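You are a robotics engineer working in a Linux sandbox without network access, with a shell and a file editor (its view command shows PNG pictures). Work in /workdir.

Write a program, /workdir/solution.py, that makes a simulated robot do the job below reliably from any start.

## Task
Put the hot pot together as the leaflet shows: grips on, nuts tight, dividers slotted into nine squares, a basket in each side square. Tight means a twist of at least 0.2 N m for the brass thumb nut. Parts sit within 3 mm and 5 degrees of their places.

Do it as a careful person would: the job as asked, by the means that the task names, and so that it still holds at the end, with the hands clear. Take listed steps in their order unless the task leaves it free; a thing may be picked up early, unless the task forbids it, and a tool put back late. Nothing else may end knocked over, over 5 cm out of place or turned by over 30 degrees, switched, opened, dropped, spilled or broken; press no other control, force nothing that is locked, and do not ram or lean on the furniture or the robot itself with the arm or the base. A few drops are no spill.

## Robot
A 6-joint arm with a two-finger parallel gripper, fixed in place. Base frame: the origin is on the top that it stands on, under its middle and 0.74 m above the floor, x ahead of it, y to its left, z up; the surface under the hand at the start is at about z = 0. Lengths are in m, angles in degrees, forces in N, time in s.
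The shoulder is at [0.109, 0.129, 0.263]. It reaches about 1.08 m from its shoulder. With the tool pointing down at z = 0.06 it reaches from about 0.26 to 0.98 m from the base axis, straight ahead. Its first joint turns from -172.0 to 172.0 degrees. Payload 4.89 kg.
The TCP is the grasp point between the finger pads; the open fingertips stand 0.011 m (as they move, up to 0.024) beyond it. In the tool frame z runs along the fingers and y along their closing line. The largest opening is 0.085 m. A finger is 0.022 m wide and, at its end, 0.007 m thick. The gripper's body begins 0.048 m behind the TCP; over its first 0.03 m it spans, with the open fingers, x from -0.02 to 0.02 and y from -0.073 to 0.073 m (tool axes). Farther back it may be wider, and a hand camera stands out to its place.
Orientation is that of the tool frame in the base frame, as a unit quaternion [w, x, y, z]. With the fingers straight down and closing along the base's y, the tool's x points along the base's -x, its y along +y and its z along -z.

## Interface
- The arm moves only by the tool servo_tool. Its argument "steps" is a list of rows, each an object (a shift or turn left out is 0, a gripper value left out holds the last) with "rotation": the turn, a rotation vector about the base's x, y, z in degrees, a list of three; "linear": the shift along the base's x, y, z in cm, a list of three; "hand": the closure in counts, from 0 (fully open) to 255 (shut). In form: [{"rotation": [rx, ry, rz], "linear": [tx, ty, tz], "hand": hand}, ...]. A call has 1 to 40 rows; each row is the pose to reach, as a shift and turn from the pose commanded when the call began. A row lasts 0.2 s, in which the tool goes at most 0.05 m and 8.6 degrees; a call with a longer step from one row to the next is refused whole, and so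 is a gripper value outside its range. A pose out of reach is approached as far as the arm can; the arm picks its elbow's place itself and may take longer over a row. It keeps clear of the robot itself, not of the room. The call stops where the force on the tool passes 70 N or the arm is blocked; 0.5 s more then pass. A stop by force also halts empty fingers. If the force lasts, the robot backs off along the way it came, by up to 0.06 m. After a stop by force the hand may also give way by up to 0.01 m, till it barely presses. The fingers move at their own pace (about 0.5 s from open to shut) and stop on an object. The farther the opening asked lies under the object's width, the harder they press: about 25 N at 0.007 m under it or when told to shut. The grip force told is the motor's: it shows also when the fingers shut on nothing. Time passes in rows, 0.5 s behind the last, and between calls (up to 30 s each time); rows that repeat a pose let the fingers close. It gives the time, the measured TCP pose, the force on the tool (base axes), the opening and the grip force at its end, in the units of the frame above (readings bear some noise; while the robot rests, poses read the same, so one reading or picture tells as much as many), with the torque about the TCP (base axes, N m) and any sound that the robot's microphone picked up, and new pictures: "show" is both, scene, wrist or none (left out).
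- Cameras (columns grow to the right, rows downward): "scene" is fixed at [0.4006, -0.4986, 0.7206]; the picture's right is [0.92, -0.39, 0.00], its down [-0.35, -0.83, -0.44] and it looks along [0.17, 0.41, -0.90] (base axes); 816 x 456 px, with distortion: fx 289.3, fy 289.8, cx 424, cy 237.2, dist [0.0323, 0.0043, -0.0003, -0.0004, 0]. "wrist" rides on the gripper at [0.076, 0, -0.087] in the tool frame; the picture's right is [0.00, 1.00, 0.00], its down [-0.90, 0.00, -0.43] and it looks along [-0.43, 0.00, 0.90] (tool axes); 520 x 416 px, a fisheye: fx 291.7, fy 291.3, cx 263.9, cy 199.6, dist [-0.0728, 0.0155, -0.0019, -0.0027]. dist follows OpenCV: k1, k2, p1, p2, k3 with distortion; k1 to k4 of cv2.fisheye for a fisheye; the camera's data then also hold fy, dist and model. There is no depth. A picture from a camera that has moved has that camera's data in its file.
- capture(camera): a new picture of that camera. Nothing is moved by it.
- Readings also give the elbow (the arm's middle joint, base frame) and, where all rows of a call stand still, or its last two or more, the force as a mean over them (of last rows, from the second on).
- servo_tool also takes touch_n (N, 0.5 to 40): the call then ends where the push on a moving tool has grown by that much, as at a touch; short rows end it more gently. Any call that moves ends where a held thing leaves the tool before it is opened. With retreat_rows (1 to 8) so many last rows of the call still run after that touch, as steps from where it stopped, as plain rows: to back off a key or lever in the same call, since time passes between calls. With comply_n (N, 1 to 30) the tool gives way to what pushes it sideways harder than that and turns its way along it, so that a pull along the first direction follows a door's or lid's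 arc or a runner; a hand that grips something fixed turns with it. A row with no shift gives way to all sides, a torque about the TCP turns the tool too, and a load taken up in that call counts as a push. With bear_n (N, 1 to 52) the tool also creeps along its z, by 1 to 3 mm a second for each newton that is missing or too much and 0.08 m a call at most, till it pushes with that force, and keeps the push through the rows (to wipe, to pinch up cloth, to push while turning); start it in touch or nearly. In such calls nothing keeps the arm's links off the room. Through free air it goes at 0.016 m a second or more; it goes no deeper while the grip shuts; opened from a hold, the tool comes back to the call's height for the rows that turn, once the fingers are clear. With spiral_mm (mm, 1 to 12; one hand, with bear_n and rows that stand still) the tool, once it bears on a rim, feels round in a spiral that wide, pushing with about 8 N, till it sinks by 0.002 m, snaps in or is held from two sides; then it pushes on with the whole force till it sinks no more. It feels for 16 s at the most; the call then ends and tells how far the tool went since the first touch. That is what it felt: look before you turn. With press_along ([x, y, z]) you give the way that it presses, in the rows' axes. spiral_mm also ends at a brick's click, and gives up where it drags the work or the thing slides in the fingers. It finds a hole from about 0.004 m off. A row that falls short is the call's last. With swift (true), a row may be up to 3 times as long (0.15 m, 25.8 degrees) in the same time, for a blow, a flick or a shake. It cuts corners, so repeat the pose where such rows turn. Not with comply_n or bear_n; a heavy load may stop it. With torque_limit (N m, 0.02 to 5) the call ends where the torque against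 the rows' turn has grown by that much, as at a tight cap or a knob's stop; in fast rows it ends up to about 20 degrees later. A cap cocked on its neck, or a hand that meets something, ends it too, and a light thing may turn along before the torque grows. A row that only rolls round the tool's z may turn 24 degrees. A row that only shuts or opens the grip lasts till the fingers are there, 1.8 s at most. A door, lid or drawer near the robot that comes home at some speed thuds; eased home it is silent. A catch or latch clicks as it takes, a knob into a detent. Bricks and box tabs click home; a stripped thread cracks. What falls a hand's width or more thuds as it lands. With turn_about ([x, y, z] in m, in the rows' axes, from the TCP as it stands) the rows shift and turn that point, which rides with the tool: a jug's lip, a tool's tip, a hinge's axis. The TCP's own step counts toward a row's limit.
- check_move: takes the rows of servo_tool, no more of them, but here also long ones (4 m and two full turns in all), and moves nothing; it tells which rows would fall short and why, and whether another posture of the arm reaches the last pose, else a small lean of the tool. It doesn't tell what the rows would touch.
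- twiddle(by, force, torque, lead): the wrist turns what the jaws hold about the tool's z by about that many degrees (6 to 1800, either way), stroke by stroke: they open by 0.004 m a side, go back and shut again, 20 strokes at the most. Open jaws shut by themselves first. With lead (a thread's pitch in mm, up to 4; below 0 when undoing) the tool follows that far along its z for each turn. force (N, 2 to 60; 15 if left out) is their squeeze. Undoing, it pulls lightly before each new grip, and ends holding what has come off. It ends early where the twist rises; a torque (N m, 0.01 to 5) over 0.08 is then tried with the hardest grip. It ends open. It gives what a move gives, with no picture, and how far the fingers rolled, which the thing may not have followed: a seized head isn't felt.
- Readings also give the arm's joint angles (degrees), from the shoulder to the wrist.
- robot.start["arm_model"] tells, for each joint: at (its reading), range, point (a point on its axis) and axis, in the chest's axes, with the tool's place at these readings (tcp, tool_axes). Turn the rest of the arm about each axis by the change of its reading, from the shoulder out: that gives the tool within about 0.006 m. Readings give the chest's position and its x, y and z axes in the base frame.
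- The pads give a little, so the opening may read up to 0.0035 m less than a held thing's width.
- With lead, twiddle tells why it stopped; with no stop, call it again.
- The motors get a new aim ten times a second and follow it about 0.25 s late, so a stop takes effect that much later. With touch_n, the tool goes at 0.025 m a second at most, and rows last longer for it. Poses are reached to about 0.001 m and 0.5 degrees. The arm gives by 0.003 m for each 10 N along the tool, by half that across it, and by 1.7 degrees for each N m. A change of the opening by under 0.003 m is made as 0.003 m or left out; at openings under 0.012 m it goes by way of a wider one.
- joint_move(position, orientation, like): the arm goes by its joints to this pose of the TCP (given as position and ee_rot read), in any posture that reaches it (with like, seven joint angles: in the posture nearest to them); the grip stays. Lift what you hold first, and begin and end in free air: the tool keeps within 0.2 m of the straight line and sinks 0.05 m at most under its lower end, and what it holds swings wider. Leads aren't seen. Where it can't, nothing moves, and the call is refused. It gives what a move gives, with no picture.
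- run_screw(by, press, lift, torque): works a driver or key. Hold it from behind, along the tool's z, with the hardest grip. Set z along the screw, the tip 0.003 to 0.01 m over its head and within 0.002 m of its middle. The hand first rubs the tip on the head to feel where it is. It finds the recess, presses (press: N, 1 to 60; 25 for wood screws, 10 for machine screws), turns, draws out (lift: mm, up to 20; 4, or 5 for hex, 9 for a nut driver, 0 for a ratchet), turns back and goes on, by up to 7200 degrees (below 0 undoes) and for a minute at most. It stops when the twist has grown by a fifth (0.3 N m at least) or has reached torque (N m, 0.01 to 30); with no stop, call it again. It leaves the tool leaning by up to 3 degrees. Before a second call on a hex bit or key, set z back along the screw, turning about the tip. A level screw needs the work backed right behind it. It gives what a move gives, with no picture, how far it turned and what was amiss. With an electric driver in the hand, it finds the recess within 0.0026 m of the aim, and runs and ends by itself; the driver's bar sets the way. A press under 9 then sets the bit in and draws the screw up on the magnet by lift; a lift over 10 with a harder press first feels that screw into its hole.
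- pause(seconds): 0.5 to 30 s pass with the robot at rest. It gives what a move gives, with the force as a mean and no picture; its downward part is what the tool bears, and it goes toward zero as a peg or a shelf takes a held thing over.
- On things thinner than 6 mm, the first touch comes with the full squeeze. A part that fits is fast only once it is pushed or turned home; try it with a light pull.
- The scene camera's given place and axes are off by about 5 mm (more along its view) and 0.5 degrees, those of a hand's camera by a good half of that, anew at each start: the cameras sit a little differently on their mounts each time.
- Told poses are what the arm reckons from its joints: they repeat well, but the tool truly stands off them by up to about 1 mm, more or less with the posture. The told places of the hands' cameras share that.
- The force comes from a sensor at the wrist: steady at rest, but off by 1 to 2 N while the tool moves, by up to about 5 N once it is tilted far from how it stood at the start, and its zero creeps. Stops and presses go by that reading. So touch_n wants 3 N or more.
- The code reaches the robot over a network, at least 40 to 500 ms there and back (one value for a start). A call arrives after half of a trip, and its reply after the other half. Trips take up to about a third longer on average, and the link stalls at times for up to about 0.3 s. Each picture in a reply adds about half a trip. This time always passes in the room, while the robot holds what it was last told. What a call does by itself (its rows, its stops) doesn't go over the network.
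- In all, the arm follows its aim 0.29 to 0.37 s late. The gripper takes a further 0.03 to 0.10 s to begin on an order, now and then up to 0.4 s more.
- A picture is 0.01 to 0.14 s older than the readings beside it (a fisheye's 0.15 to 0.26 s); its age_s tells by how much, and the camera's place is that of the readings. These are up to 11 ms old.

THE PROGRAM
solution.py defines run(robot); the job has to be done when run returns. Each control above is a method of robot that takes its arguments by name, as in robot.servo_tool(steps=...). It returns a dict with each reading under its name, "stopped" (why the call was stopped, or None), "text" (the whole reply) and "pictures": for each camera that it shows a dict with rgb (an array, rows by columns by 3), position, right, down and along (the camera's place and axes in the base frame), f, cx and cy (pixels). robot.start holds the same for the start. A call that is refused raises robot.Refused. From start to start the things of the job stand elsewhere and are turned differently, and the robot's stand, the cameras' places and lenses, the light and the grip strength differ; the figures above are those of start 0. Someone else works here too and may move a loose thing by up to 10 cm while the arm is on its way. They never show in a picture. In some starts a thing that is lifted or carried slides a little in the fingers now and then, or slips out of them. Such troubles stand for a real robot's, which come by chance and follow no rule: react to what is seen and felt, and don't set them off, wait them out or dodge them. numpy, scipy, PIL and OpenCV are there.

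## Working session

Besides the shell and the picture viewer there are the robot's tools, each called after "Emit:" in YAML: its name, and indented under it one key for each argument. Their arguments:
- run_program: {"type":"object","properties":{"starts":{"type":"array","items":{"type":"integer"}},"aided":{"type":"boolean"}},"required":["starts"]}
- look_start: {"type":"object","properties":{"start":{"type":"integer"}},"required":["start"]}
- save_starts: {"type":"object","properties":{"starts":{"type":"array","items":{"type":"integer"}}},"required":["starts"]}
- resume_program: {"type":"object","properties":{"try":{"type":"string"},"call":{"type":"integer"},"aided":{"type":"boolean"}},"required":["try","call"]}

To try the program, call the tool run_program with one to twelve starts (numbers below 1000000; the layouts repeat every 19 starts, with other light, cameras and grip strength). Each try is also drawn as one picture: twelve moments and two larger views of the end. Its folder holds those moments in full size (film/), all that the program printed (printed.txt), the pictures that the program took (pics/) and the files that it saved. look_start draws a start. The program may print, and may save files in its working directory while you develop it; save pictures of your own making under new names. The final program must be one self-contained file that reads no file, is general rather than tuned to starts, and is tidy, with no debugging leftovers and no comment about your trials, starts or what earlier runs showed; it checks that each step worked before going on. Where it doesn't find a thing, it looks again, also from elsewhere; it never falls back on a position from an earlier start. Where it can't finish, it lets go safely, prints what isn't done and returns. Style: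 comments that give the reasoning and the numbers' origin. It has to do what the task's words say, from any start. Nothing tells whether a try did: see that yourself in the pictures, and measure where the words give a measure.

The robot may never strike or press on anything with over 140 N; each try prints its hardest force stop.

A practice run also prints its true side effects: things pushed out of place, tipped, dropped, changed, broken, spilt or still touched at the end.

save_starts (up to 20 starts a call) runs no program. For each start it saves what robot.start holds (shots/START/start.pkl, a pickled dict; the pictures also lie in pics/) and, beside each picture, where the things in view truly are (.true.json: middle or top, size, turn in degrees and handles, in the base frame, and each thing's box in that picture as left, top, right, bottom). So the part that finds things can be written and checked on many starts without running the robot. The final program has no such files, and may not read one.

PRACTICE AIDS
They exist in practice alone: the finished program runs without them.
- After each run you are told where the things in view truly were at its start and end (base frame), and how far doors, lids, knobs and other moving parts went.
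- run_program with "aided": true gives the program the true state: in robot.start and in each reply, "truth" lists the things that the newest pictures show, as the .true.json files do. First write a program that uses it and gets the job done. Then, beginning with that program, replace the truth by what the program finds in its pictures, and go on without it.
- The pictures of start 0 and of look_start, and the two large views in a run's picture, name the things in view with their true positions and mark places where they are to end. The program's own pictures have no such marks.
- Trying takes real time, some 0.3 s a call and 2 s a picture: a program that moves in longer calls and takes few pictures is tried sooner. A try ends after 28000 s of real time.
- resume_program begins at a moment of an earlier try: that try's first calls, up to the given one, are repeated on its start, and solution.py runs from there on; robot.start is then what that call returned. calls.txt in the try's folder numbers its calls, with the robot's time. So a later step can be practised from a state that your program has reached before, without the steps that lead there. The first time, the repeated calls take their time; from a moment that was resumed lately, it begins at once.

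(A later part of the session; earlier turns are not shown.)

```bash
cd /workdir/dev/src; cat 55_fallen.py 60_cell.py
```

```text
# ---------------------------------------------------------------------------------- fallen parts
# A part that has slipped out of the fingers may lie anywhere and any way up.

TABLE = [block((0.0, 0.0), 0.0, 0.0, 0.0, 0.0, 5.0)]
COMPASS = heading(np.arange(0.0, 360.0, 22.5))[:, :2]


def in_sight(points, eye, blocks):
    """Whether nothing of these obstacles hides each point; the last 8 mm don't count."""
    steps = np.arange(0.008, 0.12, 0.002)[:, None, None]
    return (distance(points + steps * unit(eye - points), blocks) > 0).all(0)


def patches(view, kind):
    """The pixels of each patch that has this kind's colour."""
    mask = (view.looks[PATCHES[kind][0]] > 0.4) & view.free
    labels, _ = ndimage.label(ndimage.binary_closing(mask, iterations=2))
    found = [np.transpose(pixels[::-1]) for pixels in ndimage.value_indices(labels, ignore_value=0).values()]
    return [pixels for pixels in found if len(pixels) > 25]


def size_of(kind):
    return np.linalg.norm(BODIES[kind] - MIDDLES[kind] * UP, axis=1).max()


def crossings(views, kind, spot, reach, blocks):
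    """Points near a spot, and outside these obstacles, at which the lines of sight to such
    patches in two pictures meet; those with most of the colour round them first."""
    sights = [[(view.place, view.rays(pixels.mean(0))) for pixels in patches(view, kind)] for view in views]
    points = []
    for first, second in itertools.combinations(sights, 2):
        for (a, ray_a), (b, ray_b) in itertools.product(first, second):
            s, t = np.linalg.lstsq(np.column_stack([ray_a, -ray_b]), b - a, rcond=None)[0]
            point, gap = (a + s * ray_a + b + t * ray_b) / 2, np.linalg.norm(a + s * ray_a - b - t * ray_b)
            if gap < 0.015 and -0.01 < point[2] < 0.19 and apart(point, spot) < reach and distance(point, blocks) > 0:
                points.append(point)

    def colour(point):
        round_it = point + rings((0.003, 0.0), (0.007, 0.0))[None]
        return sum(np.nansum(view.read(view.looks[PATCHES[kind][0]], round_it)) for view in views)

    points.sort(key=colour, reverse=True)
    return [p for k, p in enumerate(points) if all(np.linalg.norm(p - q) > size_of(kind) for q in points[:k])]


def cup_shows(views, basket):
    """How speckled the pictures are where a basket's perforated cup would be."""
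    x, y, z = np.meshgrid(*[np.linspace(-0.016, 0.016, 5)] * 3)
    points = basket.point(np.stack([x, y, z + BASKET_RIM / 2], -1).reshape(25, 5, 3))
    greys = [np.log(view.rgb[..., 1] + 10.0) for view in views]
    specks = [view.read(cv2.blur(np.abs(grey - cv2.medianBlur(grey, 5)), (5, 5)), points)
              for view, grey in zip(views, greys)]
    return np.median(np.nan_to_num(specks), axis=(1, 2)).mean()


# The ways in which each part comes to lie, as turns about its y and x, and how far off those it is
# at times when it leans on something. A silhouette from above hardly tells a slight lean.
LIES = {"grip": ([(0, 0), (0, 90), (40, 0), (-40, 0)], (6.0, 10.0)),
        "nut": ([(0, 0), (0, 180), (0, 90), (0, -90)], (5.0, 5.0)),
        "basket": ([(0, 0), (0, 180), (0, 90), (0, -90), (0, 45), (0, -45)], (20.0, 20.0))}


def fit_body(views, kind, middle, blocks):
    """Turns and shifts a part till it rests on something and, in each picture, its coloured body
    reaches as far every way as the patch near `middle` does. Returns the part and the share of
    those reaches that fit."""
    seen = []
    for view in views:
        spot, reach = view.project(middle), view.focal[0] * size_of(kind) / np.linalg.norm(middle - view.place)
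        near = [(np.linalg.norm(pixels - spot, axis=1).min(), pixels) for pixels in patches(view, kind)]
        gap, pixels = min(near, key=lambda pair: pair[0], default=(math.inf, None))
        if gap < reach:
            pixels = pixels[np.linalg.norm(pixels - spot, axis=1) < 2 * reach]
            seen.append((view, (pixels @ COMPASS.T).max(0) + 0.5))
    if len(seen) < 2:
        return None, 0.0
    blocks = [b for b in blocks if distance(middle, [b]) < 0.11] + TABLE
    lies, leans = LIES[kind]

    def misses(part):
        body = part.point(BODIES[kind])
        miss = np.concatenate([(view.project(body) @ COMPASS.T).max(0) - reaches for view, reaches in seen])
        return miss - np.tanh(miss).mean()             # blur makes all patches a little too wide or narrow

    def costs(part, soft):
        # A patch is often too small, being partly hidden or in deep shade, but seldom too large.
        # A basket may also lie on its stem, which is not among its points.
        miss = misses(part) / soft
        resting = distance(part.skin, blocks).min() / (0.004 if kind == "basket" else 0.001) / soft
        return np.append(softened(miss) * np.where(miss < 0, 1.5, 1.0), 3.0 * softened(resting))

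    def settled(part):
        scale, state = spread(0.02, 0.02, 0.02, *leans, 0.0 if kind in ROUND_KINDS else 30.0), np.zeros(6)
        for soft in (4.0, 1.0):
            fitted = least_squares(lambda x: np.append(costs(part.nudged(x * scale), soft), 2.0 * softened(x / 2.0)), state,
                                   max_nfev=20)
            state = fitted.x
        part = part.nudged(state * scale)
        return 2 * fitted.cost - (1500.0 * cup_shows(views, part) if kind == "basket" else 0.0), part

    fits = []
    for lie in lies:
        turns = Rotation.from_euler("ZYX", [(yaw, *lie) for yaw in range(0, 180, 15)], degrees=True).as_matrix()
        fits.append(settled(min((centred(kind, middle, axes) for axes in turns),
                                key=lambda part: (softened(misses(part) / 4.0) ** 2).sum())))
    part = min(fits, key=lambda pair: pair[0])[1]
    note('body', part, part.tilt, len(seen), [(round(c), round(p.tilt)) for c, p in fits])  #DBG
    return part, (np.abs(misses(part)) < 2.0).sum() / (len(COMPASS) * max(3, len(seen)))


class Edges:
    """Where several pictures show edges, by their direction. A divider mirrors what is round it,
    so it has no colour to be known by."""
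    BINS = 12

    def __init__(self, views, known):
        self.views, self.maps = views, []
        for view in views:
            image = np.log(cv2.GaussianBlur(view.rgb, (0, 0), 0.8) + 20.0)
            image = np.stack([image.mean(-1), 2.0 * image @ np.float32(NOT_GREEN)], -1)
            slope_y, slope_x = np.gradient(image, axis=(0, 1))
            blind = cv2.dilate((~view.free).astype(np.uint8), np.ones((5, 5), np.uint8))
            for divider in known:
                rim = view.project(divider.point(DIVIDER_RIM[0])).round().astype(np.int32)
                cv2.polylines(blind, [rim], True, 1, 5)
            maps = []
            for c, s, _ in heading(np.arange(self.BINS) * 180.0 / self.BINS):
                clean = np.abs(slope_y * c - slope_x * s) - 1.5 * np.abs(slope_x * c + slope_y * s)
                strength = np.sqrt(ramp(clean.max(-1), 0.005, 0.09)) * (blind == 0)
                maps.append(cv2.GaussianBlur(strength.astype(np.float32), (0, 0), 0.8))
            self.maps.append(np.array(maps))

    def along(self, points, directions, exact=False, weights=None):
        """How plainly, in the mean over the pictures, an edge runs through each point that way."""
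        values = []
        for view, maps in zip(self.views, self.maps):
            pixels = view.project(points)
            turn = bearing(view.project(points + 0.001 * directions) - pixels)
            index = [np.round(turn * self.BINS / 180.0) % self.BINS, pixels[..., 1], pixels[..., 0]]
            values.append(ndimage.map_coordinates(maps, index, order=int(exact)))
        return np.average(values, 0, weights)

    def score(self, divider):
        return self.along(divider.point(DIVIDER_RIM[0]), DIVIDER_RIM[1] @ divider.axes.T, exact=True).mean()

    def strokes(self, view):
        """The lines of sight to both ends of each straight piece of edge in a picture."""
        images = (view.rgb.mean(-1) * 1.2, 128.0 + 3.0 * view.rgb @ NOT_GREEN)
        found = [cv2.createLineSegmentDetector().detect(np.clip(image, 0, 255).astype(np.uint8))[0] for image in images]
        ends = np.vstack([np.zeros((0, 1, 4)), *(lines for lines in found if lines is not None)]).reshape(-1, 2, 2)
        return view.rays(ends[np.linalg.norm(ends[:, 0] - ends[:, 1], axis=1) > 22])

    def lines(self, spot, reach):
        """The plainest straight edges in space near a spot, as (middle, direction). The plane
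        through a stroke in one picture cuts that through a stroke in another."""
        middles, directions = [], []
        for (a, rays_a), (b, rays_b) in itertools.permutations([(v.place, self.strokes(v)) for v in self.views], 2):
            normals = unit(np.cross(rays_b[:, 0], rays_b[:, 1]))
            facing = np.einsum("iek,jk->ije", rays_a, normals) + 1e-9
            ends = a + rays_a[:, None] * ((normals @ (b - a))[None, :, None] / facing)[..., None]
            middle, direction = ends.mean(2), unit(ends[:, :, 1] - ends[:, :, 0])
            sight = unit(middle - b)
            inside = np.einsum("ijk,jk->ij", sight, unit(rays_b.sum(1))) > (rays_b[:, 0] * rays_b[:, 1]).sum(1)
            good = (inside & (np.abs(direction[..., 2]) < 0.65) & (np.abs(middle[..., 2] - 0.06) < 0.07)
                    & (np.linalg.norm((middle - spot)[..., :2], axis=-1) < reach))
            middles.append(middle[good])
            directions.append(direction[good])
        middles, directions = np.vstack(middles), np.vstack(directions)
        steps = np.linspace(-0.06, 0.06, 13)[:, None, None]
        scores = self.along(middles + steps * directions, directions).mean(0)
        lines = []
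        while len(lines) < 40 and scores.max(initial=0.0) > 0.15:
            middle, direction = middles[scores.argmax()], directions[scores.argmax()]
            lines.append((middle, direction))
            scores[(np.linalg.norm(np.cross(middles - middle, direction), axis=1) < 0.005)
                   & (np.abs(directions @ direction) > 0.998)] = 0.0
        return lines

    def plate_on(self, middle, direction):
        """The divider that fits best with one of its long edges on this line."""
        side = unit(np.cross(UP, direction))
        c, s, _ = heading(np.arange(0.0, 360.0, 2.0)).T
        ups = c[:, None] * side + s[:, None] * np.cross(direction, side)
        ups = ups[middle[2] + DIVIDER_HEIGHT * ups[:, 2] > -0.006]
        steps = np.linspace(-0.07, 0.07, 15)[:, None, None]
        up = ups[self.along(middle + DIVIDER_HEIGHT * ups + steps * direction, direction).mean(0).argmax()]
        axes = np.column_stack([direction, np.cross(up, direction), up])
        places = middle + np.arange(-0.1, 0.1, 0.0015)[:, None] * direction
        scores = self.along(places[:, None] + DIVIDER_RIM[0] @ axes.T, DIVIDER_RIM[1] @ axes.T).mean(1)
        return Thing("divider", places[scores.argmax()], axes)

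    def settled(self, divider):
        scale = spread(0.002, 0.002, 0.002, 3.0, 1.0, 1.0)
        step = minimize(lambda x: -self.score(divider.nudged(x * scale)), np.zeros(6), method="Nelder-Mead",
                        options={"initial_simplex": np.vstack([np.zeros(6), np.eye(6)]), "xatol": 0.05, "maxfev": 250}).x
        return divider.nudged(step * scale)

    def slots(self, divider):
        """How plainly slots show in a divider's upper half, by the pictures that see its faces."""
        weights = [(unit(view.place - divider.middle) @ divider.axes[:, 1]) ** 4 + 1e-6 for view in self.views]

        def edges_at(*offsets):
            points = itertools.product(np.add.outer([SLOT_X, -SLOT_X], offsets).ravel(), [0.0], np.linspace(0.034, 0.054, 8))
            return self.along(divider.point(list(points)), divider.axes[:, 2], True, weights).mean()

        return edges_at(-0.0014, 0.0014) - edges_at(-0.009, 0.009)


def divider_rim():
    """Points round a divider, short of its chamfers, and the edge's direction at each."""
    x, z = DIVIDER_HALF, DIVIDER_HEIGHT
    edges = [((0.005 - x, 0, 0), (x - 0.005, 0, 0), 24), ((x, 0, 0.005), (x, 0, z - 0.005), 10),
             ((x - 0.005, 0, z), (0.005 - x, 0, z), 24), ((-x, 0, z - 0.005), (-x, 0, 0.005), 10)]
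    return (np.vstack([np.linspace(a, b, count) for a, b, count in edges]),
            np.vstack([np.tile(unit(np.subtract(b, a)), (count, 1)) for a, b, count in edges]))


DIVIDER_RIM = divider_rim()


def fit_plate(views, spot, reach, known, blocks):
    """The divider near a spot that is none of the known ones, with its slots towards its own z,
    and how plainly it shows."""
    edges = Edges(views, known)

    def worth(divider):
        sunk = np.clip(-distance(divider.skin, blocks + TABLE) - 0.003, 0.0, 0.005).mean()
        return edges.score(divider) - 100.0 * sunk

    rough = sorted((edges.plate_on(*line) for line in edges.lines(spot, reach)), key=worth)[-5:]
    if not rough:
        return None, 0.0
    best = max((edges.settled(divider) for divider in rough), key=worth)
    note('plate', best, best.tilt, [worth(d) for d in rough], worth(best), edges.slots(best), edges.slots(best.flipped()))  #DBG
    return max((best, best.flipped()), key=edges.slots), worth(best)


# ---------------------------------------------------------------------------------- the bench

CAMERA = np.array([0.076, 0.0, -0.087])        # the hand camera in the tool's axes
OVER_ALL = 0.40                                # a TCP height that clears even the leaflet
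OVER_PARTS = KNOB_TOP + 0.02                   # what travels lower may meet a basket that was moved
TURNS = np.array([0, 20, -20, 45, -45, 90, -90, 135, -135, 180])    # to try, the smallest first


class Bench:
    """What is known of the things on the table, and moving and looking among them."""

    def __init__(self, robot):
        self.robot = robot
        self.arm = Arm(robot)
        self.pot = self.rack = None
        self.room = []             # the leaflet and the wall behind it
        self.overview = []         # the first pictures of the table
        self.parts = []            # grips, nuts and baskets that stand on the table
        self.racked = []           # the dividers in the rack
        self.filled = []           # the pot's seats that have their parts
        self.lost = None           # a spot near which a part has gone astray
        self.stray = None          # that part, any way up, once it has been seen
        self.dragged = np.zeros(3)  # how far the rack was pulled from its place
        self.held = None           # in the tool's axes

    def fitted(self, *kinds):
        return [seat.on(self.pot)[0] for seat in self.filled if seat.kind in kinds]

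    def blocks(self, but=()):
        things = [self.pot, self.rack, *self.room, *self.parts, *self.fitted("basket")]
        return ([b for thing in things if thing and thing not in but for b in blocks_of(thing)]
                + ([block_round(self.stray)] if self.stray and self.stray not in but else []))

    def details(self):
        """The same obstacles, but with the pot and the rack piece by piece, and without the stray."""
        things = [*self.room, *self.parts, *self.racked, *self.fitted(*SKINS)]
        return ([b for thing in things for b in blocks_of(thing)]
                + [b for thing in (self.pot, self.rack) if thing for b in details_of(thing)])

    def balls(self):
        hand = hand_balls(self.arm.opening)
        return np.vstack([hand, load_balls(self.held)]) if self.held else hand

    def way(self, start, goal, balls):
        hang = max((balls[:, 3] - balls[:, :3] @ tool_axes(pose)[2]).max() for pose in (start, goal))
        return route(start, goal, balls, self.blocks(), OVER_PARTS + hang)

    def travel(self, goals):
        """Goes to the first of these poses that the arm can get to; returns its index."""
        goals, balls, stops = np.array(goals), self.balls(), 0
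        for index in np.flatnonzero(clearance(goals, balls, self.blocks()) > 0.002):
            rows = self.way(self.arm.pose, goals[index], balls)
            if rows is None:
                continue
            try:
                self.arm.follow(rows)
                return index
            except Stuck as stuck:
                note('STUCK', stuck)  #DBG
                stops += 1
                if stops > 1 or "out of reach" not in str(stuck):
                    raise
        raise NoWay("the arm has no free way there")

    def look_at(self, target, away, yaws=None, tilts=(0, 15, 30, 45), high=10.0):
        """A picture of a point from `away`, with the first of these tilts and yaws that the arm
        can get to. The camera looks 25 degrees ahead of the fingers, which hide the picture's
        lower half; so the target is put `high` degrees above the picture's middle."""
        goals = []
        for tilt, yaw in itertools.product(tilts, self.arm.pose[3] + TURNS if yaws is None else yaws):
            pose = make_pose(target, yaw, tilt + high - 25.0)
            sight = heading(yaw) * math.sin(math.radians(tilt)) - UP * math.cos(math.radians(tilt))
            goals.append(shifted(pose, -away * sight - tool_axes(pose) @ CAMERA))
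        self.travel(goals)
        return self.arm.look()

    def look_round(self, point):
        """Four pictures from above a point, which show the table to about 0.55 m round it."""
        swing = posture(make_pose(point, 0.0)[None])[1][0]
        views = []
        for turn in (-135, -45, 45, 135):
            with contextlib.suppress(NoWay):
                self.travel([make_pose(point, swing + turn)])
                views.append(self.arm.look())
        return views or [self.arm.look()]

    def rise(self):
        """Goes up from the start pose. Far round to its right, the arm also has to swing forward
        to get its elbow past the pole."""
        start = to_polar(self.arm.pose)
        for swing in range(0, 45, 5):
            rows = polar_path([start, above(start + [0, swing, 0, 0, 0, 0], OVER_ALL)])
            if is_free(rows, self.arm.pose, self.balls(), [], 0.015):
                self.arm.follow(rows)
                return

    def survey(self):
        """Finds the pot, the leaflet and the parts, and the true mount of the hand camera."""
        self.rise()
        self.arm.jaws(0.085)
        views = self.find_pot()
        self.see_room(views)

        # Pictures from two heights tell the camera's shift on its mount from its tilt, and those
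        # with the pot far to one side tell its roll. As told, the camera is 3 mm off, and the
        # grips' holes have 0.6 mm of play. The room to stand aside is along the leaflet.
        facing = self.room[0].yaw if self.room else bearing(self.pot.place)
        stations = [(turn, side) for turn, sides in ((0, (-1, 0, 1)), (180, (1, 0, -1))) for side in sides]
        for turn, side in stations:
            spot = self.pot.point([0, 0, 0.06]) + 0.2 * side * heading(facing + 90.0)
            with contextlib.suppress(NoWay):           # the other stations will do
                views.append(self.look_at(spot, 0.28, facing + turn + TURNS, (15, 0, 30)))
        self.pot, share, self.arm.mount = fit(views, self.pot, ON_TABLE, (12, 6, 3, 2), calibrate=True)
        note('calib', self.pot, share, self.arm.mount[:3] * 1e3, np.degrees(self.arm.mount[3:]), *self.room)  #DBG
        self.arm.find_bias()
        note('bias', self.arm.bias * 1e3)  #DBG
        if share < 0.45:
            raise Trouble("the pot's outline does not fit the pictures")
        self.overview = views
        self.see_room(views)
        self.update_parts(views, self.pot.place, 0.62)

    def see_room(self, views):
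        for _, place, yaw in spot_leaflets(views, self.pot.place)[:1]:
            leaflet = upright("leaflet", place, yaw)
            self.room = [leaflet, spot_wall(views, leaflet)]

    def find_pot(self):
        """From above, a pot scores about 0.75 and other things about 0.3; from afar they are closer.
        The arm only moves over a sure one, or else over the best that it saw from where it started."""
        room = (SHOULDER, 0.9)
        found = spot_pots([View(self.robot.capture(camera="scene")["pictures"]["scene"])], *room)
        if not found or found[0][0] < 0.55:
            found = sorted(found + spot_pots(self.look_round(self.arm.point), *room), key=lambda f: -f[0])
        for _, place, _ in found[:4]:
            views = self.look_round(place + OVER_ALL * UP)
            for score, place, yaw in spot_pots(views, place, 0.35)[:1]:
                note('pot', score, found[0][0])  #DBG
                if score > 0.45:
                    self.pot = upright("pot", place, yaw)
                    return views
        raise Trouble("the pot was not found")

    def update_parts(self, views, centre, half):
        """Takes over what these pictures show within `half` of a point, and forgets things that
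        they ought to show there but do not."""
        def in_sight(thing):
            top = thing.point([0, 0, PATCHES[thing.kind][1]])[None, None]
            return apart(thing.place, centre) < half - 0.01 and any(
                np.isfinite(view.read(view.rgb[..., 0], top)).all() for view in views)

        fixed = [b for thing in (self.pot, *self.room) for b in blocks_of(thing)]
        if not self.rack or apart(self.rack.place, centre) < half:
            # Its dividers hide much of the rack, so its colour gives its place only within 4 cm.
            for _, place, _ in spot_parts(views, "rack", centre, half, fixed)[:1]:
                if not self.rack or apart(place, self.rack.place) > 0.05:
                    self.rack = upright("rack", place, self.rack.yaw if self.rack else 0.0)
        if self.rack:
            fixed.append(block(self.rack.place, 0.0, 0.0, 0.0, RACK_TOP, 0.1))
        for kind in LOOSE_KINDS:
            elsewhere = [part.point(BODIES[kind]) for part in (*self.fitted(kind), self.stray) if part and part.kind == kind]
            found = spot_parts([view.without(elsewhere) for view in views], kind, centre, half, fixed)
            note('spot', kind, [(round(s, 2), *p[:2].round(3).tolist(), int(y)) for s, p, y in found])  #DBG
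            seen = [upright(kind, place, yaw) for _, place, yaw in found]
            self.parts = seen + [part for part in self.parts if part.kind != kind or not (
                in_sight(part) or any(apart(part.place, other.place) < 0.025 for other in seen))]
        note('rack', self.rack)  #DBG

    def table_pieces(self):
        """Spots round the pot from which, together, the whole table within reach shows."""
        spots = [self.pot.point(radius * heading(turn + 45 * radius))
                 for radius, turn in itertools.product((0.25, 0.5), range(0, 360, 45))]
        blocks = STAND + [b for thing in self.room for b in blocks_of(thing)]
        return [spot for spot in spots if distance(spot, blocks) > 0.03 and apart(spot, SHOULDER) < 1.05]

    def search(self, found):
        """Looks over the table, piece by piece, till `found()` holds; tells whether it does."""
        for spot in self.table_pieces():
            if found():
                break
            with contextlib.suppress(NoWay):           # the other pieces overlap this one
                self.update_parts([self.look_at(spot, 0.38)], spot, 0.25)
        return found()
```

```bash
cd /workdir/dev/src; cat 70_take.py
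```

```text
# ---------------------------------------------------------------------------------- taking things

# Where each kind is pinched: the height on it, and how far the fingertips go past that point. On
# flat things this leaves them 3 to 4 mm over the table.
PINCH = {"grip": (0.010, 0.0055), "nut": (0.011, 0.0055), "basket": (0.094, 0.013), "divider": (0.046, 0.012)}
HOVER = 0.07                                   # from here the open jaws frame a thing in the picture

# The pads leave a thing free along its x. It may also slide downward in them, and pivot a little.
IN_JAWS = spread(0.005, 0.001, 0.00002, 0.2, 0.02, 0.7)
SLIDING = spread(0.0002, 0.0002, 0.005, 0.3, 1.0, 0.7)


class Grasp:
    def __init__(self, thing, turn, pitch, width, opening, cost):
        height, past = PINCH[thing.kind]
        if height < 0.02:
            height += 0.009 * abs(math.sin(math.radians(pitch)))     # a leaning pad's corner dips
        yaw = thing.yaw + turn
        pinch = make_pose(thing.point([0, 0, height]), yaw, pitch)
        self.pose = shifted(pinch, (past - finger_reach(width)) * tool_axes(pinch)[:, 2])
        self.turn, self.pitch, self.width, self.opening, self.cost = turn, pitch, width, opening, cost
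        self.thing = thing
        self.posed = upright(thing.kind, thing.place, yaw) if thing.kind in ROUND_KINDS else thing

    def on(self, thing):
        return Grasp(thing, self.turn, self.pitch, self.width, self.opening, self.cost)


def grasps(thing):
    """Ways to take a thing. Leaning gains reach and gets round neighbours; it costs more towards
    the camera's side, where the camera comes low and sees the thing at a slant."""
    leans = {0: 0.0, -15: 1.0, -30: 2.0, 15: 2.0, -45: 3.5, 30: 4.0}
    if thing.kind == "divider":
        leans = {-20: 0.0, -30: 1.0, -40: 3.0}     # so that the camera sees its near end
        jaws = [(0, 0.002, 0.016, 0.0)]
    elif thing.kind == "grip":
        jaws = [(0, 2 * GRIP_HALF[1], 0.046, 0.0), (90, 2 * GRIP_HALF[0], 0.085, 3.0)]
    else:
        width = 2 * (NUT_RADIUS if thing.kind == "nut" else KNOB_RADIUS)
        jaws = [(turn, width, 0.042, 0.0) for turn in range(0, 180, 15)]
    return [Grasp(thing, turn + flip, pitch, width, opening, cost + leans[pitch])
            for turn, width, opening, cost in jaws for flip in (0, 180) for pitch in leans]


def in_tool(thing, pose):
    axes = tool_axes(pose)
    return Thing(thing.kind, (thing.place - pose[:3]) @ axes, axes.T @ thing.axes)


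def tool_pose(held, seat):
    """The tool pose that brings a held thing onto its seat."""
    axes = seat.axes @ held.axes.T
    return pose_of(seat.place - axes @ held.place, axes)


class Picker(Bench):
    """Takes things from the table and keeps track of how they lie in the jaws."""

    def turning(self, poses):
        """How far the wrist has to turn to each pose, in half turns."""
        now = to_polar(self.arm.pose)[3]
        return np.array([abs(to_polar(pose)[3] - now) for pose in poses]) / 180.0

    def seat_costs(self, held, opening, seats):
        """For each of these seats, how awkward it is to bring a thing held like this there."""
        poses = np.array([tool_pose(held, seat) for seat in seats])
        balls = hand_balls(opening)
        body = balls[balls[:, 2] < -0.03]
        gaps = np.min([clearance(poses, body, self.blocks()), clearance(poses, balls, self.blocks(but=[self.pot])),
                       clearance(raised(poses, 0.09), balls, self.blocks())], axis=0)
        return np.where(gaps > 0.001, 100.0 * np.maximum(0.0, 0.02 - gaps) + self.turning(poses), np.inf)

    def best_grasp(self, things, seats, blocks_for):
        """The easiest grasp on any of these things with which it can also be put in place."""
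        options = []
        for thing in things:
            blocks = blocks_for(thing)
            for opening, group in itertools.groupby(grasps(thing), lambda grasp: grasp.opening):
                group = list(group)
                poses = np.array([grasp.pose for grasp in group])
                gaps = np.min([clearance(raised(poses, lift), hand_balls(opening), blocks)
                               for lift in (0.0, HOVER / 2, HOVER, 0.13)], axis=0)
                costs = 250.0 * np.maximum(0.0, 0.015 - gaps) + self.turning(poses)
                options += [(grasp.cost + cost, grasp) for grasp, cost, gap in zip(group, costs, gaps) if gap > 0.002]
        for _, grasp in sorted(options, key=lambda option: option[0]):
            held = in_tool(grasp.posed, grasp.pose)
            if (np.isfinite(self.seat_costs(held, grasp.width + 0.012, seats)).any()
                    and self.way(self.arm.pose, raised(grasp.pose, HOVER), hand_balls(grasp.opening)) is not None):
                return grasp
        return None

    def close_on(self, grasp):
        """Comes down from the hover pose, shuts the jaws and checks what they hold by its width."""
        if self.arm.feel(grasp.pose, 8.0, pace=0.005):
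            self.arm.straight(raised(self.arm.pose, HOVER))
            raise Astray(f"the hand met something on its way down to the {grasp.thing.kind}", grasp.thing.place)
        self.arm.settle_on(grasp.pose)
        self.width = self.arm.jaws(0.0)
        note('grasp', grasp.thing, grasp.turn, grasp.pitch, self.width, self.arm.pose)  #DBG
        if not -min(0.004, grasp.width / 2) < self.width - grasp.width < 0.003:
            self.arm.jaws(grasp.opening)
            self.arm.straight(raised(grasp.pose, HOVER))
            raise Astray(f"the jaws shut to {self.width * 1000:.1f} mm, which is no {grasp.thing.kind}", grasp.thing.place)
        # The pads bring the thing into their middle and into line with them.
        held = in_tool(grasp.posed, self.arm.pose)
        planned = in_tool(grasp.posed, grasp.pose)
        self.held = Thing(held.kind, held.place * [1, 0, 1], planned.axes)

    def fetch_part(self, kind, seats):
        """Picks up a grip, a nut or a basket. Since things may be moved at any time, it is looked
        at from above with its neighbours, and once more between the open jaws."""
        def of_kind():
            return [part for part in self.parts if part.kind == kind]

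        def choose(parts):
            return self.best_grasp(parts, seats, lambda part: self.blocks(but=[part]))

        looked, doubts = None, 0
        for _ in range(10):
            if not self.search(of_kind):
                raise Astray(f"no {kind} stands on the table", self.pot.place)
            grasp = choose([part for part in of_kind() if looked is not None and apart(part.place, looked) < 0.03])
            grasp = grasp or choose(of_kind())
            spot = (grasp.thing if grasp else of_kind()[0]).place
            if looked is None or apart(spot, looked) > 0.03:
                yaws = grasp.pose[3] + TURNS if grasp else None
                self.update_parts([self.look_at(spot, 0.33, yaws)], spot, 0.2)
                looked = spot
                continue
            if not grasp:
                break
            self.arm.jaws(grasp.opening)
            self.travel([raised(grasp.pose, HOVER)])
            seen, share, _ = fit([self.arm.look()], grasp.posed, ON_TABLE, (14, 6, 3))
            note('hover', seen, share, (seen.place - grasp.thing.place) * 1e3)  #DBG
            if share < 0.4:
                looked, doubts = None, doubts + 1
                if doubts > 2:
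                    break
                continue
            grasp.thing.place = seen.place * [1, 1, 0]
            if kind not in ROUND_KINDS:
                grasp.thing.axes = level_axes(seen.yaw)
            if apart(seen.place, spot) < 0.006:
                self.parts.remove(grasp.thing)
                self.close_on(grasp.on(grasp.thing))
                self.held = self.seen_in_jaws(self.arm.look(), IN_JAWS)[0]
                self.arm.straight(raised(self.arm.pose, 0.11))
                return
        self.parts = [part for part in self.parts if apart(part.place, spot) > 0.015]
        raise Astray(f"the {kind} does not stand so that it can be taken as usual", spot)

    def find_dividers(self):
        """The dividers in the rack, each with whether its slots seem to be up. The look is repeated
        from another side till it is squarely on the rack and has all their ends in sight."""
        for attempt in range(4):
            if not self.search(lambda: self.rack):
                raise Trouble("the rack is nowhere to be seen")
            aim = self.rack
            yaws = sorted(aim.yaw + np.arange(0.0, 360.0, 90.0), key=lambda yaw: abs(wrap(yaw - self.arm.pose[3])))
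            self.arm.jaws(0.085)
            view = self.look_at(aim.place + RACK_TOP * UP, 0.28, np.roll(yaws, -min(attempt, 1)), high=15.0)
            self.update_parts([view], aim.place, 0.2)
            lines, self.racked = spot_dividers([view], self.rack.place), []
            for _, place, yaw in lines:
                divider = upright("divider", place + (RACK_TOP - DIVIDER_HEIGHT) * UP, yaw)
                shift, plain = divider_shift(view, divider)
                note('divider', divider.moved(np.array([shift, 0, 0, 0, 0, 0])), plain)  #DBG
                if plain > 0.3:
                    self.racked.append(divider.moved(np.array([shift, 0, 0, 0, 0, 0])))
            if self.racked:
                self.rack = rack_under(self.racked, self.rack.place)
                square = apart(self.rack.place, aim.place) < 0.04 and abs(wrap(self.rack.yaw - aim.yaw, 90.0)) < 20
                if attempt == 3 or (square and len(self.racked) == len(lines)):
                    return [(divider, slots_up(view, divider)) for divider in self.racked]
        raise Astray("no divider stands in the rack", self.rack.place)

    def hover_over(self, grasp):
        """Looks at a divider from just above. Tells whether its slots are up, or None if it is not
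        in its place any more."""
        self.arm.jaws(grasp.opening)
        self.travel([raised(grasp.pose, HOVER)])
        view, ends = self.arm.look(), (near_end(grasp.thing, self.arm.axes),)
        shift, plain = divider_shift(view, grasp.thing, ends)
        note('hover', shift * 1e3, plain)  #DBG
        return slots_up(view, grasp.thing, ends) if plain > 0.3 and abs(shift) < 0.004 else None

    def take_divider(self, grasp):
        self.racked.remove(grasp.thing)
        self.close_on(grasp)

    def divider_grasp(self, dividers, among, seats):
        def blocks_for(divider):
            return self.blocks(but=[self.rack]) + [b for other in among if other is not divider for b in blocks_of(other)]

        return self.best_grasp(dividers, seats, blocks_for)

    def within_reach(self, seats, way=np.zeros(3)):
        """Those of the rack's dividers that the hand could take if the rack were moved by `way`."""
        moved = [Thing("divider", divider.place + way, divider.axes) for divider in self.racked]
        return [divider for divider, there in zip(self.racked, moved) if self.divider_grasp([there], moved, seats)]

    def slide_rack(self, way):
        """Moves the rack by the divider that is held in it: as far along `way` as the arm reaches,
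        and as leaves the rack 1 cm off everything else."""
        shifts = np.linspace(0.0, 1.0, 13)[1:, None] * way
        blocks, rack = self.blocks(but=[self.rack]), self.rack.point(box(DIVIDER_HALF, 0.08, 0.01, 0.06))
        free = clearance(self.arm.pose + np.pad(shifts, ((0, 0), (0, 3))), hand_balls(0.016), blocks) > 0.002
        outline = np.linspace(rack[:, None], rack[None], 9).reshape(-1, 3)
        free &= distance(outline + shifts[:, None], blocks + STAND).min(1) > 0.01
        if free[0]:
            start = self.arm.point
            self.arm.feel(shifted(self.arm.pose, shifts[np.cumprod(free).sum() - 1]), 20.0)
            moved = (self.arm.point - start) * [1, 1, 0]
            note('slid rack', moved * 1e3, self.arm.reading['ft_force'])  #DBG
            self.dragged += moved
            for thing in (self.rack, *self.racked):
                thing.place = thing.place + moved
            self.arm.straight(shifted(self.arm.pose, -0.001 * unit(way)))       # off the posts again

    def bring_rack_in_reach(self, seats):
        """The hand can only lean along a divider, so those that stand crosswise may be too far or
        too near for it. It then moves the rack by one that it can take; tells whether it did."""
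        handles = self.within_reach(seats)
        if len(handles) in (0, len(self.racked)):
            return False
        ways = [shift * self.rack.axes[:, 1] for shift in (0.0, 0.02, -0.02, 0.04, -0.04, 0.07, -0.07)]
        way = max(ways, key=lambda way: len(self.within_reach(seats, way)))
        if not way.any():
            return False
        leading = max(handles, key=lambda divider: divider.place @ way)
        grasp = self.divider_grasp([leading], self.racked, seats)
        if self.hover_over(grasp) is not None:
            self.take_divider(grasp)
            self.slide_rack(way + 0.01 * unit(way))
            self.let_go()
        return True

    def fetch_divider(self, up, seats):
        """Picks up a divider that has its slots up, or down. The look from close by decides that.
        Before the last one is lifted out, it takes the rack back to its place."""
        other_way = []
        for attempt in range(6):
            dividers = [(divider, seems_up) for divider, seems_up in self.find_dividers()
                        if all(apart(divider.place, place) > 0.01 for place in other_way)]
            if not dividers:
                raise Astray(f"the rack holds no divider with its slots {'up' if up else 'down'}", self.rack.place)
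            if attempt < 2 and not other_way and self.bring_rack_in_reach(seats):
                continue
            likely = [divider for divider, seems_up in dividers if seems_up == up]
            grasp = self.divider_grasp(likely or [divider for divider, _ in dividers], self.racked, seats)
            is_up = self.hover_over(grasp) if grasp else None
            if is_up == up:
                self.take_divider(grasp)
                if len(self.fitted("divider")) == 3 and self.dragged.any():
                    self.slide_rack(-self.dragged)
                self.arm.straight(raised(self.arm.pose, 0.11))
                return
            if is_up is not None:
                other_way.append(grasp.thing.place)
        raise Trouble("no divider could be taken from the rack")

    def let_go(self):
        """Opens just far enough to come free, and backs away upward."""
        self.held = None
        self.arm.jaws(min(0.085, max(self.width + 0.010, 0.014)))
        self.arm.straight(raised(self.arm.pose, HOVER))

    def load(self, held):
        """A held thing in the base frame."""
        return Thing(held.kind, self.arm.point + self.arm.axes @ held.place, self.arm.axes @ held.axes)

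    def seen_in_jaws(self, view, leeway, lower=0.0):
        """How the held thing lies by this picture, and how well that fits. Where it fits badly,
        what was thought before stands."""
        if abs(self.held.axes[1, 0]) > 0.7:                # held by its ends
            leeway = leeway[[1, 0, 2, 4, 3, 5]]
        load = self.load(self.held)
        load.place[2] -= lower
        seen, share, _ = fit([view], load, leeway, (10, 5, 2))
        seen = in_tool(seen, self.arm.pose)
        pivot = Rotation.from_matrix(seen.axes @ self.held.axes.T).as_rotvec() * [0, 1, 0]
        note('load', seen.kind, lower, (seen.place - self.held.place) * 1e3, np.degrees(pivot[1]), share)  #DBG
        if share < 0.4:
            return self.held, 0.0
        return Thing(seen.kind, seen.place * [1, 0, 1], Rotation.from_rotvec(pivot).as_matrix() @ self.held.axes), share

    def see_slide(self, view):
        """Follows a held grip that has slid down in the jaws."""
        seen, _ = max((self.seen_in_jaws(view, SLIDING, lower) for lower in (0.0, 0.005)), key=lambda fitted: fitted[1])
        if np.linalg.norm(seen.place - self.held.place) > 0.001:
            note('SLID')  #DBG
            self.held = seen


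def rack_under(dividers, near):
    """The rack that has these dividers in its slots, and lies nearest to a rough place."""
    yaw = dividers[0].yaw + np.median([wrap(divider.yaw - dividers[0].yaw, 180.0) for divider in dividers])
    along, across, _ = (np.array([divider.place - near for divider in dividers]) @ level_axes(yaw)).T
    middles = [across.min() - slot for slot in RACK_SLOTS]
    middle = min(middles, key=lambda m: abs(m) + 10.0 * max(0.0, across.max() - m - RACK_SLOTS[-1] - 0.01))
    return upright("rack", near + level_axes(yaw) @ [np.median(along), middle, 0.0], yaw)


def near_end(divider, axes):
    """The sign of the divider's end that lies on the camera's side of the tool."""
    return int(np.sign(divider.axes[:, 0] @ axes[:, 0]))
```

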